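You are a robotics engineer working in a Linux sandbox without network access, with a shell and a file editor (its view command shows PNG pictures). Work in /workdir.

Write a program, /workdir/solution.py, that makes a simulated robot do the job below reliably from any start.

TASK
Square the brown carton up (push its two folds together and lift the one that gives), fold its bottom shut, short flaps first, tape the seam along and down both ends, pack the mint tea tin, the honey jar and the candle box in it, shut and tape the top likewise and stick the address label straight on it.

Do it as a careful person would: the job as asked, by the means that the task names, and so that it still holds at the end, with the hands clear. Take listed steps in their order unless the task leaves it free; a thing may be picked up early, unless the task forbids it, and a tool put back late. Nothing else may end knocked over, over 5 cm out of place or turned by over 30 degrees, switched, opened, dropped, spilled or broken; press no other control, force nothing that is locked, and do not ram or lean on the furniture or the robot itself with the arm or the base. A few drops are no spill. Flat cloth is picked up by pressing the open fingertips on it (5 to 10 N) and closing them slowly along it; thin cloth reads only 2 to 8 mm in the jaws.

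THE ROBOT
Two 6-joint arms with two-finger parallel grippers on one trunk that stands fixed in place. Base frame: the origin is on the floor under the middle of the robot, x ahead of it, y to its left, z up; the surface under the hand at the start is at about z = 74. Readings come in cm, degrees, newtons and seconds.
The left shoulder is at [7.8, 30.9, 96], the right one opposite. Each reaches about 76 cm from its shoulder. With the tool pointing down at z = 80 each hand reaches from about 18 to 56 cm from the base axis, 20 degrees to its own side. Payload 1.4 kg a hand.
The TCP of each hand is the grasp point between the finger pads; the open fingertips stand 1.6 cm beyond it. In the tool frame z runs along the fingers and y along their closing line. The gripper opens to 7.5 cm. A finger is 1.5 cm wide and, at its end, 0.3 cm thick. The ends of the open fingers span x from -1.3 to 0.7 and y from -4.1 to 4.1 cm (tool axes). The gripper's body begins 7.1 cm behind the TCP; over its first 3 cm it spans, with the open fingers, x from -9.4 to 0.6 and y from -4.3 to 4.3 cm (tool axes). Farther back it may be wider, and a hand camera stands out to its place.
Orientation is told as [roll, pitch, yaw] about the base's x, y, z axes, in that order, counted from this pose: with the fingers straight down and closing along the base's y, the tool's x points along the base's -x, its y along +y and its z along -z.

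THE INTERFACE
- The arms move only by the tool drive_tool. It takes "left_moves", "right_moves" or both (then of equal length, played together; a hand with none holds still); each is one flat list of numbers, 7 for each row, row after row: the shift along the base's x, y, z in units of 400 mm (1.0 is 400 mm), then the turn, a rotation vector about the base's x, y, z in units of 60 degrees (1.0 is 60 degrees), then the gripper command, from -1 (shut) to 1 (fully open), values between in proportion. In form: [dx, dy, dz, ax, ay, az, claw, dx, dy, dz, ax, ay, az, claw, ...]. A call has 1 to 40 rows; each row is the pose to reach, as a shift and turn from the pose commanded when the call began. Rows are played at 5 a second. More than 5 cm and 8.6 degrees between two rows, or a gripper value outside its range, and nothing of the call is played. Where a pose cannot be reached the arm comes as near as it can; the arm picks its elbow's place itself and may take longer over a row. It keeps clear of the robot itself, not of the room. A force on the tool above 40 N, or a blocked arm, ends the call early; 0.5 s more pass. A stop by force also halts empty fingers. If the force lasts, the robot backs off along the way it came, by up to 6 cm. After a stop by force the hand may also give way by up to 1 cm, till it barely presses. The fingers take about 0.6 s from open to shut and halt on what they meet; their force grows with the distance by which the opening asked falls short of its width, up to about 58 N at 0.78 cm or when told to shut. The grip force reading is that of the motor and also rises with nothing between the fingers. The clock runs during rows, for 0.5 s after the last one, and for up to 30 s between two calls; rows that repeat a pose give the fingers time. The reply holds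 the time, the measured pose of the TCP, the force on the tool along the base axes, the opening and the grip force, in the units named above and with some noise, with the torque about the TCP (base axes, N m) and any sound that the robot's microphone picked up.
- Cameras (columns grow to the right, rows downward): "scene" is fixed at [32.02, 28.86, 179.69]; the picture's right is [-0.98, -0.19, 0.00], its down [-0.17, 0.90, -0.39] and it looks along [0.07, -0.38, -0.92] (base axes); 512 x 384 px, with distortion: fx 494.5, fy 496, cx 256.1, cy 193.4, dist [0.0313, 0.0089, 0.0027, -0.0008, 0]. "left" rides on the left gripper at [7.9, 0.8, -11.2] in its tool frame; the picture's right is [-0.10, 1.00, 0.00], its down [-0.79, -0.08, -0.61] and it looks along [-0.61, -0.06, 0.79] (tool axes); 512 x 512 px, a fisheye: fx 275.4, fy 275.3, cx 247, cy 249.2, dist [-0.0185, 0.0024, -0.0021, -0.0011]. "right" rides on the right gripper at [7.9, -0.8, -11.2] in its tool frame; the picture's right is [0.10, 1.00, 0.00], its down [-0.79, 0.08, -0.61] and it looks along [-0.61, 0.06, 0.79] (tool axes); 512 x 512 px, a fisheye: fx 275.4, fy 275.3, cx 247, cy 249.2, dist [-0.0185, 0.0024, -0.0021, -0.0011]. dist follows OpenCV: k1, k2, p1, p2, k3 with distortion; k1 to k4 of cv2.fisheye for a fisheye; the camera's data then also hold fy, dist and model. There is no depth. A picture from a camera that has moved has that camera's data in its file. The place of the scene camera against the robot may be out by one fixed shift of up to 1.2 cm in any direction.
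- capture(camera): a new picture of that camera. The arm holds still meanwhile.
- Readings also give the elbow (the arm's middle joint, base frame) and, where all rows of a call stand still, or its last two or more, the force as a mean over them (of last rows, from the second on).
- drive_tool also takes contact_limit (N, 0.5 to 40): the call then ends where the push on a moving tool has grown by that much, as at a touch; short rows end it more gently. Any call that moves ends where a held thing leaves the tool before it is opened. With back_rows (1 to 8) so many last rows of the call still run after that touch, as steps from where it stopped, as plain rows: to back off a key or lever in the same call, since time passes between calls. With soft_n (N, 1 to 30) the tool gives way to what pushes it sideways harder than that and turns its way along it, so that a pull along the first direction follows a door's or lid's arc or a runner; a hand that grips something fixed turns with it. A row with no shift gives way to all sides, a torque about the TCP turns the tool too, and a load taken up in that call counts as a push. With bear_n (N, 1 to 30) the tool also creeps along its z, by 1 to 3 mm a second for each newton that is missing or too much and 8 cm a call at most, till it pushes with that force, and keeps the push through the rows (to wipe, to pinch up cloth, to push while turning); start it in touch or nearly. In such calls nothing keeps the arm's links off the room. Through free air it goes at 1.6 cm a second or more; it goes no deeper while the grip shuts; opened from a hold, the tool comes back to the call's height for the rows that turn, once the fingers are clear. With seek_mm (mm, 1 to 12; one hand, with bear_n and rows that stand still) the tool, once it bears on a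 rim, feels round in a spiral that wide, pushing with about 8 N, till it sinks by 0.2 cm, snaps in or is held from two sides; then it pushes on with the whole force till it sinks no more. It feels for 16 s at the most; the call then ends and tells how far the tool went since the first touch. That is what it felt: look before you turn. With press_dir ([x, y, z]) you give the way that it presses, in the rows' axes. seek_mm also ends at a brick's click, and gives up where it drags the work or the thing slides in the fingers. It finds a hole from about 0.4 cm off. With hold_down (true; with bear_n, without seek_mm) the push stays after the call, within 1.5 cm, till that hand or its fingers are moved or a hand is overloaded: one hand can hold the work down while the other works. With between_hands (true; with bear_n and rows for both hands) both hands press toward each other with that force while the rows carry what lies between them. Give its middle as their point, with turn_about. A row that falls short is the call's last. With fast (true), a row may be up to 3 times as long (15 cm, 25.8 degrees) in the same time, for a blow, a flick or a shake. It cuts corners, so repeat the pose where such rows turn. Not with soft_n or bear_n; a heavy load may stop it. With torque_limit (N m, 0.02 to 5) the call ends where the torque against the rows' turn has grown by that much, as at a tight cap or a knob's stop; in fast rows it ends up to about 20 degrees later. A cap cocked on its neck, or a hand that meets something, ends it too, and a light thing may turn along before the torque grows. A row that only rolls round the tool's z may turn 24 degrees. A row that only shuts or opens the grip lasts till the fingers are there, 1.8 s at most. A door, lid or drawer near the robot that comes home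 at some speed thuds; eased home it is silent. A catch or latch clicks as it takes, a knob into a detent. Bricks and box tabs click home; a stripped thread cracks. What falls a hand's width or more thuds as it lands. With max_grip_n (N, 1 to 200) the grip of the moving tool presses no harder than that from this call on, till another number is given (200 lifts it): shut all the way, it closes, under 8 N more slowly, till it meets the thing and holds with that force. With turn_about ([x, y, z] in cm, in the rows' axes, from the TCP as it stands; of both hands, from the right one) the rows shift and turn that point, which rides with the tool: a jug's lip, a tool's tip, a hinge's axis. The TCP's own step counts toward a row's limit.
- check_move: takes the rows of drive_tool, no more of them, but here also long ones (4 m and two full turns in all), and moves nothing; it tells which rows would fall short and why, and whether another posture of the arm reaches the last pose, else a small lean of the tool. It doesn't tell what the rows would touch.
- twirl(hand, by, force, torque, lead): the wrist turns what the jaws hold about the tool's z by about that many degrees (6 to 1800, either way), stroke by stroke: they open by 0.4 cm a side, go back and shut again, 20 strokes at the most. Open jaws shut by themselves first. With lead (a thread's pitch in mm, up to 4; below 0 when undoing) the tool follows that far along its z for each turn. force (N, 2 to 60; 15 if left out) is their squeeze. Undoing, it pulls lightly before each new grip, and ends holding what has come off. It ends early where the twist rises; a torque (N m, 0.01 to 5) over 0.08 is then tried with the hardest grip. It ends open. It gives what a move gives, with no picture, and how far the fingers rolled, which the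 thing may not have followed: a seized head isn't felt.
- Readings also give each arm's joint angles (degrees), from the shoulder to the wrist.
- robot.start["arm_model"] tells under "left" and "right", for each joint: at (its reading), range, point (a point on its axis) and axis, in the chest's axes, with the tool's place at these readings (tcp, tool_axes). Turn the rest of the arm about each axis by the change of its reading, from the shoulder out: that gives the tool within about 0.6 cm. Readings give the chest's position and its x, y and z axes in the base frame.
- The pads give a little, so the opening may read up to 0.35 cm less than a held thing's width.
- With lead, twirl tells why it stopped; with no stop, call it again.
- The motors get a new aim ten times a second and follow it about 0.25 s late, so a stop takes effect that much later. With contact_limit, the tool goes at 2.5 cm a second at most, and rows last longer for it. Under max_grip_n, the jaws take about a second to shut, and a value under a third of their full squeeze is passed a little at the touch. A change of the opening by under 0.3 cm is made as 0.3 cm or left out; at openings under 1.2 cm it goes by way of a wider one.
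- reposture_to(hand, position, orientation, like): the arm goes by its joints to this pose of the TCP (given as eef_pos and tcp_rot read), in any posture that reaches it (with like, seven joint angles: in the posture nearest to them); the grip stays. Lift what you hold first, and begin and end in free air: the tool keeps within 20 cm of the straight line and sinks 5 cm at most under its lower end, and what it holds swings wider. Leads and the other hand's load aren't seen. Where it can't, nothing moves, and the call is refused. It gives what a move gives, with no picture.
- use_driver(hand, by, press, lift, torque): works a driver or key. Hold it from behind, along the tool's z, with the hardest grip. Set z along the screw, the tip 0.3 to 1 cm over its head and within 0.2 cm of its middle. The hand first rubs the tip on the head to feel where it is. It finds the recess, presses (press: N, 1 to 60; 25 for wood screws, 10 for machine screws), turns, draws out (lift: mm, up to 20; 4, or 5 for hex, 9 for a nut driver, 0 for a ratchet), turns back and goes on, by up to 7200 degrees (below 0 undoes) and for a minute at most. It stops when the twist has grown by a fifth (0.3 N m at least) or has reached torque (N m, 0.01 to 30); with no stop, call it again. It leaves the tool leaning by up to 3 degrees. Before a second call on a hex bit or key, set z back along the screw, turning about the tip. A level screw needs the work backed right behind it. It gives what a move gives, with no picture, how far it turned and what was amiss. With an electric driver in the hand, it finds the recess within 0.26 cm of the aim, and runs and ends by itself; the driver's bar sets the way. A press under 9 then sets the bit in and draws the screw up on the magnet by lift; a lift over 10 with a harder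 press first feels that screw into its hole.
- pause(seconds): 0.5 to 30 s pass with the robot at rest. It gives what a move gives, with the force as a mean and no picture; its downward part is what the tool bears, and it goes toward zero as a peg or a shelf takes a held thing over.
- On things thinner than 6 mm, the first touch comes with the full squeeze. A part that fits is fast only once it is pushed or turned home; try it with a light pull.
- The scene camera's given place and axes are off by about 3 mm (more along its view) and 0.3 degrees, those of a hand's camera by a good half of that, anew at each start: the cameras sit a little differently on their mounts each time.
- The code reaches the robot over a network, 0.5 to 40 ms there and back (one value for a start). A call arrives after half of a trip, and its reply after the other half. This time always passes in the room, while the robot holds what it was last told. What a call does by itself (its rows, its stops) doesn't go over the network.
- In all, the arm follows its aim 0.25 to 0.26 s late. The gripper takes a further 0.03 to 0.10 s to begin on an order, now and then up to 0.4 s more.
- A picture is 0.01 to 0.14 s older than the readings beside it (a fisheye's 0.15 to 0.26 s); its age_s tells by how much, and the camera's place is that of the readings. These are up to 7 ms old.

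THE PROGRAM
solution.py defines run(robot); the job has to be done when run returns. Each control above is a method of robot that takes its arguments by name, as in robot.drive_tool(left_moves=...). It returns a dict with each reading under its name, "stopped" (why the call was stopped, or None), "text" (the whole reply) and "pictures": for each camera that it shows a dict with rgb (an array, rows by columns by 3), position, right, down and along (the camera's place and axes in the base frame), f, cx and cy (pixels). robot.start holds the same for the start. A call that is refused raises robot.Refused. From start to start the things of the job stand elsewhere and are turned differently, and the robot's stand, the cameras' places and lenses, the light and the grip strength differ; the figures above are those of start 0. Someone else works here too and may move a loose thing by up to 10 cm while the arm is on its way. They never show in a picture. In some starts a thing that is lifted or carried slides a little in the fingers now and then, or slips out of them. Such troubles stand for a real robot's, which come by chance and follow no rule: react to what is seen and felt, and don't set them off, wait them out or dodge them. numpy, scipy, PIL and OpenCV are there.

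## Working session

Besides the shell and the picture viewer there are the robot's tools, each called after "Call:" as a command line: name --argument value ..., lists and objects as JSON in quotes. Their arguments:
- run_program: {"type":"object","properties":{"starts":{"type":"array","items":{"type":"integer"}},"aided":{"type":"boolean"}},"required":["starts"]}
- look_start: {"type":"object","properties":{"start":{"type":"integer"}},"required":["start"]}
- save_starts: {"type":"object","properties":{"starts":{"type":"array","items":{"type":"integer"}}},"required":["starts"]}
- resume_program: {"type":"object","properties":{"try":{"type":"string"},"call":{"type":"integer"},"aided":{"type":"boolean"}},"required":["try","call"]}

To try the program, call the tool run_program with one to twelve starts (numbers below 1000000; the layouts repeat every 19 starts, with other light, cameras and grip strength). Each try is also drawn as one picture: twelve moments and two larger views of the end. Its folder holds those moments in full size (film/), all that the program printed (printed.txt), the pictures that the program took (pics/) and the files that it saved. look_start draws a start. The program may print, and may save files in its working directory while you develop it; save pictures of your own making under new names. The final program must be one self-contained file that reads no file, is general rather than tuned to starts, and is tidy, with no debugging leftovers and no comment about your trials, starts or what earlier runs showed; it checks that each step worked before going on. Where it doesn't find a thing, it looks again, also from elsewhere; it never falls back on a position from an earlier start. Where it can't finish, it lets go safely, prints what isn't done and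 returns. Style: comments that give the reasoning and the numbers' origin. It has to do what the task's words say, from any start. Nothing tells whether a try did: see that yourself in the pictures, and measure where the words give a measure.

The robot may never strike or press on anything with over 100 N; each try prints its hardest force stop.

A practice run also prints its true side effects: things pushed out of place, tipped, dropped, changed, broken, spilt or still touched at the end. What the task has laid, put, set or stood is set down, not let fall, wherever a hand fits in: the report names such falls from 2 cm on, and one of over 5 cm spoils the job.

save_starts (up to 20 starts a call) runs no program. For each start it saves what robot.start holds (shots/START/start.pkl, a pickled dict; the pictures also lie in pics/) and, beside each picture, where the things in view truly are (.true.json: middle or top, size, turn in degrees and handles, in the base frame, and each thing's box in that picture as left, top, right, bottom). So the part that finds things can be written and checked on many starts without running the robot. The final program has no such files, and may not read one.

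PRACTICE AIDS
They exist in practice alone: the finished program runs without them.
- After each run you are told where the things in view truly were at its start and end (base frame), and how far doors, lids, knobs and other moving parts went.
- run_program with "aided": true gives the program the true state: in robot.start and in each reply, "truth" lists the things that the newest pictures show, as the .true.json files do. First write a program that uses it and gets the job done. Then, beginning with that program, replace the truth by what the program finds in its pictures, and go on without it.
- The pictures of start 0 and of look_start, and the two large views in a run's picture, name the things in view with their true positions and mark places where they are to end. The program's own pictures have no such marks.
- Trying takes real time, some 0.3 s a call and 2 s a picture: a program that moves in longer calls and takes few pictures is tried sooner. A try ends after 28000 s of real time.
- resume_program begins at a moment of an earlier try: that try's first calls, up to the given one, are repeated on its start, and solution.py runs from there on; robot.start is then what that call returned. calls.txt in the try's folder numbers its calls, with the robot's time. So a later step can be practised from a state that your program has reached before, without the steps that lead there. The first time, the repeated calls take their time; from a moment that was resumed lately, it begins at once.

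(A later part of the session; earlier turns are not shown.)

View /workdir/v/a.png

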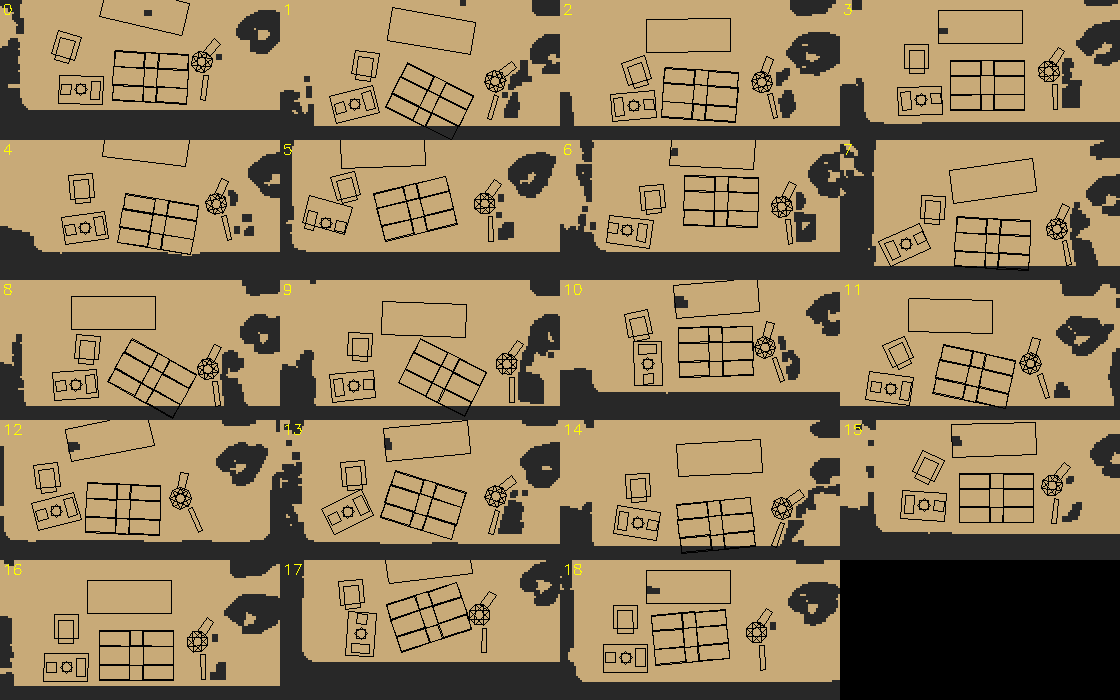

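```bash
cd /workdir && wc p/*.py src/dev.py && cat p/a_base.py p/b_robot.py
```

```text
  213  1059  7223 p/a_base.py
  259  1583 12176 p/b_robot.py
  215  1660 11208 p/c_plan.py
   92   623  4727 p/d_calib.py
  166  1309  8578 p/e_things.py
  153  1083  8544 p/f_see.py
  102   697  5439 p/g_bench.py
   49   405  3331 p/z_dev.py
  399  5049 28909 src/dev.py
 1648 13468 90135 total
"""Makes up a flat carton, packs three goods in it, tapes it shut and labels it.

The arms' readings are off by up to some centimetres, so the program first calibrates both arms from their cameras.
After that every step goes the same way: look, plan the hands' postures against a box model of the room, move,
and look again to see whether it worked. Lengths are in cm, angles in degrees, forces in N.
"""
import math
from dataclasses import dataclass, replace

import cv2
import numpy as np
from scipy.spatial.transform import Rotation, Slerp


class Trouble(Exception):
    """A step could not be planned or did not work."""


class Stopped(Trouble):
    """The robot ended a move early."""


# ---------------------------------------------------------------- geometry

X, Y, Z = np.eye(3)
TABLE = 74.0


def vec(*values):
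    return np.array(values, float)


def norm(v):
    return np.linalg.norm(v, axis=-1)


def unit(v):
    return v / norm(v)[..., None]


def dot(a, b):
    return (a * b).sum(-1)


def sin(degrees):
    return np.sin(np.radians(degrees))


def cos(degrees):
    return np.cos(np.radians(degrees))


def wrap(angle, period=360):
    return (angle + period / 2) % period - period / 2


def about(axis, degrees):
    """Rotation matrices about the x, y or z axis (0, 1, 2), one for each angle given."""
    R = np.zeros(np.shape(degrees) + (3, 3))
    i, j = (axis + 1) % 3, (axis + 2) % 3
    R[..., axis, axis] = 1
    R[..., i, i] = R[..., j, j] = cos(degrees)
    R[..., j, i] = sin(degrees)
    R[..., i, j] = -R[..., j, i]
    return R


def rx(degrees):
    return about(0, degrees)


def ry(degrees):
    return about(1, degrees)


def rz(degrees):
    return about(2, degrees)


def turned(rotation_vector):
    return Rotation.from_rotvec(rotation_vector, degrees=True).as_matrix()


def rotvec(R):
    return Rotation.from_matrix(R).as_rotvec(degrees=True)


def apply(R, v):
    return (R @ v[..., None])[..., 0]


def frame(z, x):
    """The rotation with this z axis whose x axis is nearest to x."""
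    z = unit(z)
    x = unit(x - z * (x @ z))
    return np.column_stack([x, np.cross(z, x), z])


def grid(*axes):
    return np.stack(np.meshgrid(*axes, indexing='ij'), -1).reshape(-1, len(axes)).astype(float)


def steps_between(a, b, step, turn):
    return max(1, math.ceil(max(norm(b[0] - a[0]) / step, norm(rotvec(b[1] @ a[1].T)) / turn)))


def between(a, b, count):
    """Evenly spaced poses (position, rotation) after a, up to b."""
    w = rotvec(b[1] @ a[1].T)
    return [(a[0] + (b[0] - a[0]) * t, turned(w * t) @ a[1]) for t in np.arange(1, count + 1) / count]


def box(centre, size, R=np.eye(3)):
    return vec(*centre), R, vec(*size) / 2


def bar(a, b, width):
    return box((a + b) / 2, (width, width, norm(b - a) + width / 2), frame(b - a, vec(0.01, 0.02, 1)))


def box_distance(points, boxes):
    """Distance of each point to the nearest box, negative inside it."""
    points = points.astype(np.float32)
    least = np.full(points.shape[:-1], 99, np.float32)
    for centre, R, half in boxes:
        out = np.abs(points @ R.astype(np.float32) - (centre @ R).astype(np.float32)) - half.astype(np.float32)
        most = np.maximum(np.maximum(out[..., 0], out[..., 1]), out[..., 2])
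        out = np.maximum(out, 0)
        least = np.minimum(least, np.where(most > 0, np.sqrt(np.einsum('...i,...i', out, out)), most))
    return least


def search(cost, low, high, tries=3000, rounds=5):
    """Least cost within bounds, by random tries that narrow round the best few. cost takes rows of parameters."""
    rng = np.random.default_rng(0)
    low, high = vec(*low), vec(*high)
    x = rng.uniform(low, high, (tries, len(low)))
    f = cost(x)
    for i in range(rounds):
        best = np.argsort(f)[:max(2, 24 >> i)]
        spread = np.minimum(high - low, 90) * 0.12 * 0.65 ** i
        new = np.clip(x[rng.choice(best, 240)] + rng.normal(0, spread, (240, len(low))), low, high)
        x, f = np.vstack([x[best], new]), np.r_[f[best], cost(new)]
    return x[f.argmin()], f.min()


# ---------------------------------------------------------------- kinematics

# Link lengths and joint ranges as robot.start["arm_model"] has them, for the six joints that move.
# side is +1 for the left arm and -1 for the right one, which is its mirror image.
UPPER_ARM, FOREARM, WRIST_LINK, ELBOW_BEND = 26.4, 25.22, 7.41, 13.76
WRIST = vec(-4.395, 0, -16.6)          # where the last two axes cross, in the tool frame
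Q_MIN, Q_MAX = vec(-148, -88, 2, -88, 2, -118), vec(173, 118, 175, 88, 178, 118)
DOWN = np.diag([-1.0, 1.0, -1.0])      # the tool's axes at roll = pitch = yaw = 0
TIP = vec(-0.3, 0, 1.6)                # the middle of the fingers' ends, in the tool frame


def shoulder(side):
    return vec(6, 30 * side, 96)


def chain(side, q):
    """Tool position and rotation for joint angles q, with a point on each joint's axis and that axis."""
    swing = rz(-side * q[..., 0])
    outward, across = swing[..., 0], swing[..., 1]

    def link(pitch, length):
        return length * (outward * sin(pitch)[..., None] + Z * cos(pitch)[..., None])

    pitch = q[..., 1:4].sum(-1)
    base = shoulder(side) + 0 * outward
    hinge = base + 2 * outward
    elbow = hinge + link(q[..., 1], UPPER_ARM)
    knuckle = elbow + link(q[..., 1] + q[..., 2] - ELBOW_BEND, FOREARM)
    wrist = knuckle + link(pitch, WRIST_LINK)
    last = swing @ ry(pitch)
    R = last @ rx(-side * (q[..., 4] - 90)) @ rz(-side * q[..., 5])
    axes = [-side * Z, across, across, across, -side * last[..., 0], -side * R[..., 2]]
    return wrist - R @ WRIST, R, [base, hinge, elbow, knuckle, wrist, wrist], axes


def forward(side, q):
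    return chain(side, q)[:2]


def inverse(side, p, R):
    """Joint angles for tool poses, elbow up. Out of reach the elbow comes out straight."""
    wrist = p + R @ WRIST - shoulder(side)
    azimuth = np.degrees(np.arctan2(wrist[..., 1], wrist[..., 0]))
    swing, z = rz(azimuth), R[..., 2]
    pitch = (np.degrees(np.arctan2(dot(z, swing[..., 0]), z[..., 2])) + 30) % 360 - 30
    q5 = 90 + side * np.degrees(np.arcsin(np.clip(dot(z, swing[..., 1]), -1, 1)))
    axis5 = (swing @ ry(pitch))[..., 0]
    q6 = side * np.degrees(np.arctan2(dot(axis5, R[..., 1]), dot(axis5, R[..., 0])))
    out = np.hypot(wrist[..., 0], wrist[..., 1]) - 2 - WRIST_LINK * sin(pitch)
    up = wrist[..., 2] - WRIST_LINK * cos(pitch)
    bend = np.degrees(np.arccos(np.clip((out ** 2 + up ** 2 - UPPER_ARM ** 2 - FOREARM ** 2) / (2 * UPPER_ARM * FOREARM), -1, 1)))
    q2 = np.degrees(np.arctan2(out, up) - np.arctan2(FOREARM * sin(bend), UPPER_ARM + FOREARM * cos(bend)))
    q3 = bend + ELBOW_BEND
    return np.stack([-side * azimuth, q2, q3, pitch - q2 - q3, q5, q6], -1)


def weight_torques(q):
    """What the arm's own weight puts on each joint, in N m."""
    pitch = q[..., 1:4].sum(-1)
    wrist = (0.8 + 0.44 * sin(q[..., 4])) * sin(pitch)
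    elbow = wrist + 5.07 * sin(q[..., 1] + q[..., 2] - ELBOW_BEND)
    return np.stack([0 * pitch, elbow + 8.1 * sin(q[..., 1]), elbow, wrist, -0.44 * cos(pitch) * cos(q[..., 4]), 0 * pitch], -1)


def tip_at(point, R):
    """The tool pose that puts the fingertips at this point."""
    return point - R @ TIP, R
# ---------------------------------------------------------------- arms

# The joints are springs. These stiffnesses (N m/rad) and the friction in Arm.lead are fitted to the difference
# between commanded and measured joint angles; the gears' give (degrees per N m) and play to the cameras' places.
STIFFNESS = vec(80, 80, 80, 10, 10, 10)
GIVE = vec(0, 0.045, 0.08, 0.53, 0.9, 0)
PLAY = vec(0.14, 0.04, 0, 0.04, 0.08, 0.17)
TRIM_LIMIT = vec(4, 4, 4, 12, 12, 8)      # degrees of extra lead, about 12 N at the fingertips
NO_FORCE = np.zeros(3)


class Arm:
    """One arm. Joint angles are always those that it reports; poses are where the tool truly is."""

    def __init__(self, name, reply):
        self.name, self.side = name, 1 if name == 'left' else -1
        self.offsets, self.shift = np.zeros(6), np.zeros(3)       # of the joints' zeros and of the whole arm
        self.eye_shift, self.eye_turn = np.zeros(3), np.eye(3)    # of the camera on its mount
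        self.let_go()
        self.read(reply)
        self.rest()
        self.grip = self.gap

    def let_go(self):
        self.held = np.zeros((0, 4))      # balls (x, y, z, radius) that fill what it carries, in the tool frame
        self.load = (0, np.zeros(3))      # that thing's weight and centre of mass

    def read(self, reply):
        angles = Rotation.from_euler('xyz', reply[self.name + '_tcp_rot'], degrees=True)
        self.reading = vec(*reply[self.name + '_eef_pos']), angles.as_matrix() @ DOWN
        # Both are rounded, so their mean is finer than either. The third of the seven joints never moves.
        self.q = (inverse(self.side, *self.reading) + np.delete(reply[self.name + '_joint angles'], 2)) / 2
        self.gap = reply[self.name + '_finger_gap']

    def rest(self):
        """Takes the place where the arm stands as its aim, as the robot does after a stop."""
        self.command, self.aim = self.reading, self.q.copy()
        self.heading, self.trim = np.zeros(6), np.zeros(6)

    def true(self, q):
        return q + self.offsets + GIVE * weight_torques(q + self.offsets)

    def pose_at(self, q):
        p, R = forward(self.side, self.true(q))
        return p + self.shift, R

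    @property
    def pose(self):
        return self.pose_at(self.q)

    @property
    def goal(self):
        return self.pose_at(self.aim)

    @property
    def tip(self):
        p, R = self.pose
        return p + R @ TIP

    @property
    def lag(self):
        """How far the fingertips stand from their aim: the surest sign of contact on these soft arms."""
        p, R = self.goal
        return self.tip - p - R @ TIP

    def margin(self, q):
        """Degrees to the nearest joint limit, which binds the true and the reported angle, or to a stretched elbow."""
        low, high = q + np.minimum(self.offsets, 0), q + np.maximum(self.offsets, 0)
        return np.minimum(np.minimum(low - Q_MIN, Q_MAX - high).min(-1) - 1.5, low[..., 2] - 34)

    def solve(self, p, R):
        q = inverse(self.side, p - self.shift, R)
        q = q - GIVE * weight_torques(q) - self.offsets
        return q, self.margin(q)

    def lead(self, q, heading, push):
        """How far the command must lie beyond q for the arm to get there and push with this force (and torque)."""
        p, R, joints, axes = chain(self.side, q + self.offsets)

        def torques(point, force):
            return vec(*[np.cross(point - joint, force) @ axis for joint, axis in zip(joints, axes)]) / 100

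        wanted = torques(p, push[:3]) + torques(p + R @ self.load[1], Z * self.load[0])
        if len(push) == 6:
            wanted += np.array(axes) @ push[3:] / 100
        # Friction grows with the weight that a joint bears.
        borne = weight_torques(q + self.offsets)
        friction = vec(0.3, 0.25, 0.3, 0.5, 0.58, 0.55) + vec(0, 0.11, 0.11, 0.4, 1.2, 0) * abs(borne)
        return np.degrees(wanted / STIFFNESS) + heading * friction + vec(0, 0, -0.2, 0, 0, 0) + self.trim


class Rig:
    """The robot's controls in terms of true poses and of forces."""

    def __init__(self, robot):
        self.robot = robot
        self.left, self.right = self.arms = Arm('left', robot.start), Arm('right', robot.start)
        self.scene_shift, self.scene_turn = np.zeros(3), np.eye(3)
        self.heard = ''

    def other(self, arm):
        return self.right if arm is self.left else self.left

    def capture(self, name):
        return Camera(name, self.robot.capture(camera=name)['pictures'][name], self)

    def play(self, rows, **options):
        """Runs {arm: [(joint angles, force), ...]}, all lists equally long."""
        commands = {}
        for arm, own in rows.items():
            before, heading, commands[arm] = arm.aim, arm.heading, []
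            for q, push in own:
                # Friction turns round as soon as a joint has gone a tenth of a degree the other way.
                heading = np.clip(heading + (q - before) / 0.1, -1, 1)
                ahead = np.clip(q + arm.lead(q, heading, push), Q_MIN + 0.3, Q_MAX - 0.3)
                commands[arm].append((forward(arm.side, ahead), q, heading))
                before = q
        # The lead may stretch a row beyond the 5 cm and 8.6 degrees that are allowed.
        sequence, last = [], {arm: arm.command for arm in rows}
        for row in zip(*commands.values()):
            row = dict(zip(rows, row))
            count = max(steps_between(last[arm], row[arm][0], 4.9, 8.4) for arm in rows)
            parts = {arm: between(last[arm], row[arm][0], count) for arm in rows}
            sequence += [{arm: (parts[arm][i], *row[arm][1:]) for arm in rows} for i in range(count)]
            last = {arm: row[arm][0] for arm in rows}
        for i in range(0, len(sequence), 40):
            self.drive(sequence[i:i + 40], options)

    def drive(self, part, options):
        moves = {}
        for arm in part[0]:
            p0, R0 = arm.command
            poses = [row[arm][0] for row in part]
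            moves[arm.name + '_moves'] = [float(v) for p, R in poses
                                          for v in (*(p - p0) / 40, *rotvec(R @ R0.T) / 60, arm.grip / 3.75 - 1)]
        try:
            reply = self.robot.drive_tool(**moves, **options)
        except self.robot.Refused as refusal:
            raise Stopped(str(refusal))
        for arm in self.arms:
            arm.read(reply)
        lines = reply['text'].split('\n')
        self.heard += ' '.join(line for line in lines if line.startswith('heard'))
        why = reply['stopped'] or ' '.join(line for line in lines if 'out of reach' in line or 'would meet' in line)
        for arm in part[0]:
            arm.command, arm.aim, arm.heading = part[-1][arm]
            if why:
                arm.rest()
        if why:
            raise Stopped(why)

    def follow(self, paths, step=1.0, hold=0, steer=(), **options):
        """Takes each arm in {arm: [(position, rotation[, force]), ...]} through its poses, in straight lines.

        Arms in steer make up for their lag every third row, and so overcome a resistance that isn't known.
        """
        rows, last = {arm: [] for arm in paths}, {arm: arm.goal for arm in paths}
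        for poses in zip(*paths.values()):
            count = max(steps_between(last[arm], pose, step, min(3 * step + 1.5, 7)) for arm, pose in zip(paths, poses))
            for arm, pose in zip(paths, poses):
                for p, R in between(last[arm], pose, count):
                    q, margin = arm.solve(p, R)
                    if margin < -1:
                        raise Trouble(f'the {arm.name} arm cannot reach {p.round()}')
                    rows[arm].append((q, pose[2] if len(pose) > 2 else NO_FORCE))
                last[arm] = pose
        rows = {arm: own + own[-1:] * hold for arm, own in rows.items()}
        total = len(next(iter(rows.values())))
        chunk = 3 if steer else total
        for i in range(0, total, chunk):
            self.play({arm: own[i:i + chunk] for arm, own in rows.items()}, **options)
            for arm in steer:
                arm.trim = np.clip(arm.trim + 0.8 * (arm.aim - arm.q), -TRIM_LIMIT, TRIM_LIMIT)

    def move(self, arm, *poses, **options):
        self.follow({arm: poses}, **options)

    def shift(self, arm, by, **options):
        p, R = arm.goal
        self.move(arm, (p + by, R), **options)

    def settle(self, arm):
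        """Works off the few millimetres by which an arm comes to rest beside its aim."""
        for _ in range(3):
            if norm(arm.lag) < 0.15:
                break
            arm.trim = np.clip(arm.trim + 0.8 * (arm.aim - arm.q), -TRIM_LIMIT, TRIM_LIMIT)
            self.move(arm, arm.goal, hold=1)

    def jaws(self, arm, gap, **options):
        arm.grip = float(np.clip(gap, 0, 7.5))
        self.move(arm, arm.goal, hold=6 if gap == 0 else 3, **options)


# ---------------------------------------------------------------- cameras

# What the shut gripper covers of its own camera's picture, and the fisheye's image circle.
GRIPPER_OUTLINE = np.array([(245, 200), (272, 243), (316, 298), (330, 335), (388, 338), (388, 422), (338, 457), (338, 512),
                            (156, 512), (156, 457), (104, 422), (104, 338), (162, 335), (176, 295), (218, 243)])
HAND_MASK = cv2.fillPoly(cv2.circle(np.zeros((512, 512), np.uint8), (247, 249), 292, 255, -1), [GRIPPER_OUTLINE], 0)


class Camera:
    """One picture with the lens and the place that it was taken from."""

    def __init__(self, name, data, rig):
        self.name, self.rgb = name, data['rgb']
        self.focal, self.centre = vec(data['f'], data.get('fy', data['f'])), vec(data['cx'], data['cy'])
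        self.lens, self.fisheye = vec(*data.get('dist', [0] * 5)), data.get('model') == 'fisheye'
        u, _, vt = np.linalg.svd(np.column_stack([data['right'], data['down'], data['along']]))
        self.given = vec(*data['position']), u @ vt
        self.postures = {arm.name: (arm.q - PLAY * arm.heading, arm.gap) for arm in rig.arms}
        self.mask = HAND_MASK if self.fisheye else np.full(self.rgb.shape[:2], 255, np.uint8)
        for arm in rig.arms:
            if arm.name == name:
                p, R = arm.reading
                self.given = (self.given[0] - p) @ R, R.T @ self.given[1]
        self.place(rig)

    def place(self, rig):
        """Sets the camera's true pose from the rig's calibration."""
        if self.name == 'scene':
            self.p, self.R = self.given[0] + rig.scene_shift, rig.scene_turn @ self.given[1]
        else:
            arm = getattr(rig, self.name)
            p, R = arm.pose_at(self.postures[self.name][0])
            self.p, self.R = p + R @ (self.given[0] + arm.eye_shift), R @ arm.eye_turn @ self.given[1]

    def distort(self, x, y):
        k = self.lens
        r2 = x * x + y * y
        gain = 1 + r2 * (k[0] + r2 * (k[1] + r2 * k[4]))
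        return np.stack([x * gain + 2 * k[2] * x * y + k[3] * (r2 + 2 * x * x), y * gain + k[2] * (r2 + 2 * y * y) + 2 * k[3] * x * y], -1)

    def stretch(self, angle):
        k, a2 = self.lens, angle * angle
        return 1 + a2 * (k[0] + a2 * (k[1] + a2 * (k[2] + a2 * k[3])))

    def project(self, points):
        c = (points - self.p) @ self.R
        if self.fisheye:
            r = np.hypot(c[..., 0], c[..., 1]) + 1e-9
            angle = np.minimum(np.arctan2(r, c[..., 2]), 1.4)
            return c[..., :2] * (angle * self.stretch(angle) / r)[..., None] * self.focal + self.centre
        depth = np.maximum(c[..., 2], 1)
        return self.distort(np.clip(c[..., 0] / depth, -2, 2), np.clip(c[..., 1] / depth, -2, 2)) * self.focal + self.centre

    def rays(self, pixels):
        """Unit vectors toward these pixels, in the camera's axes."""
        seen = (pixels - self.centre) / self.focal
        if self.fisheye:
            r = angle = norm(seen) + 1e-9
            for _ in range(6):
                angle = r / self.stretch(angle)
            return np.c_[seen * (np.sin(angle) / r)[:, None], np.cos(angle)]
        ideal = seen
        for _ in range(6):
            ideal = ideal + seen - self.distort(*ideal.T)
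        return unit(np.c_[ideal, np.ones(len(ideal))])
```

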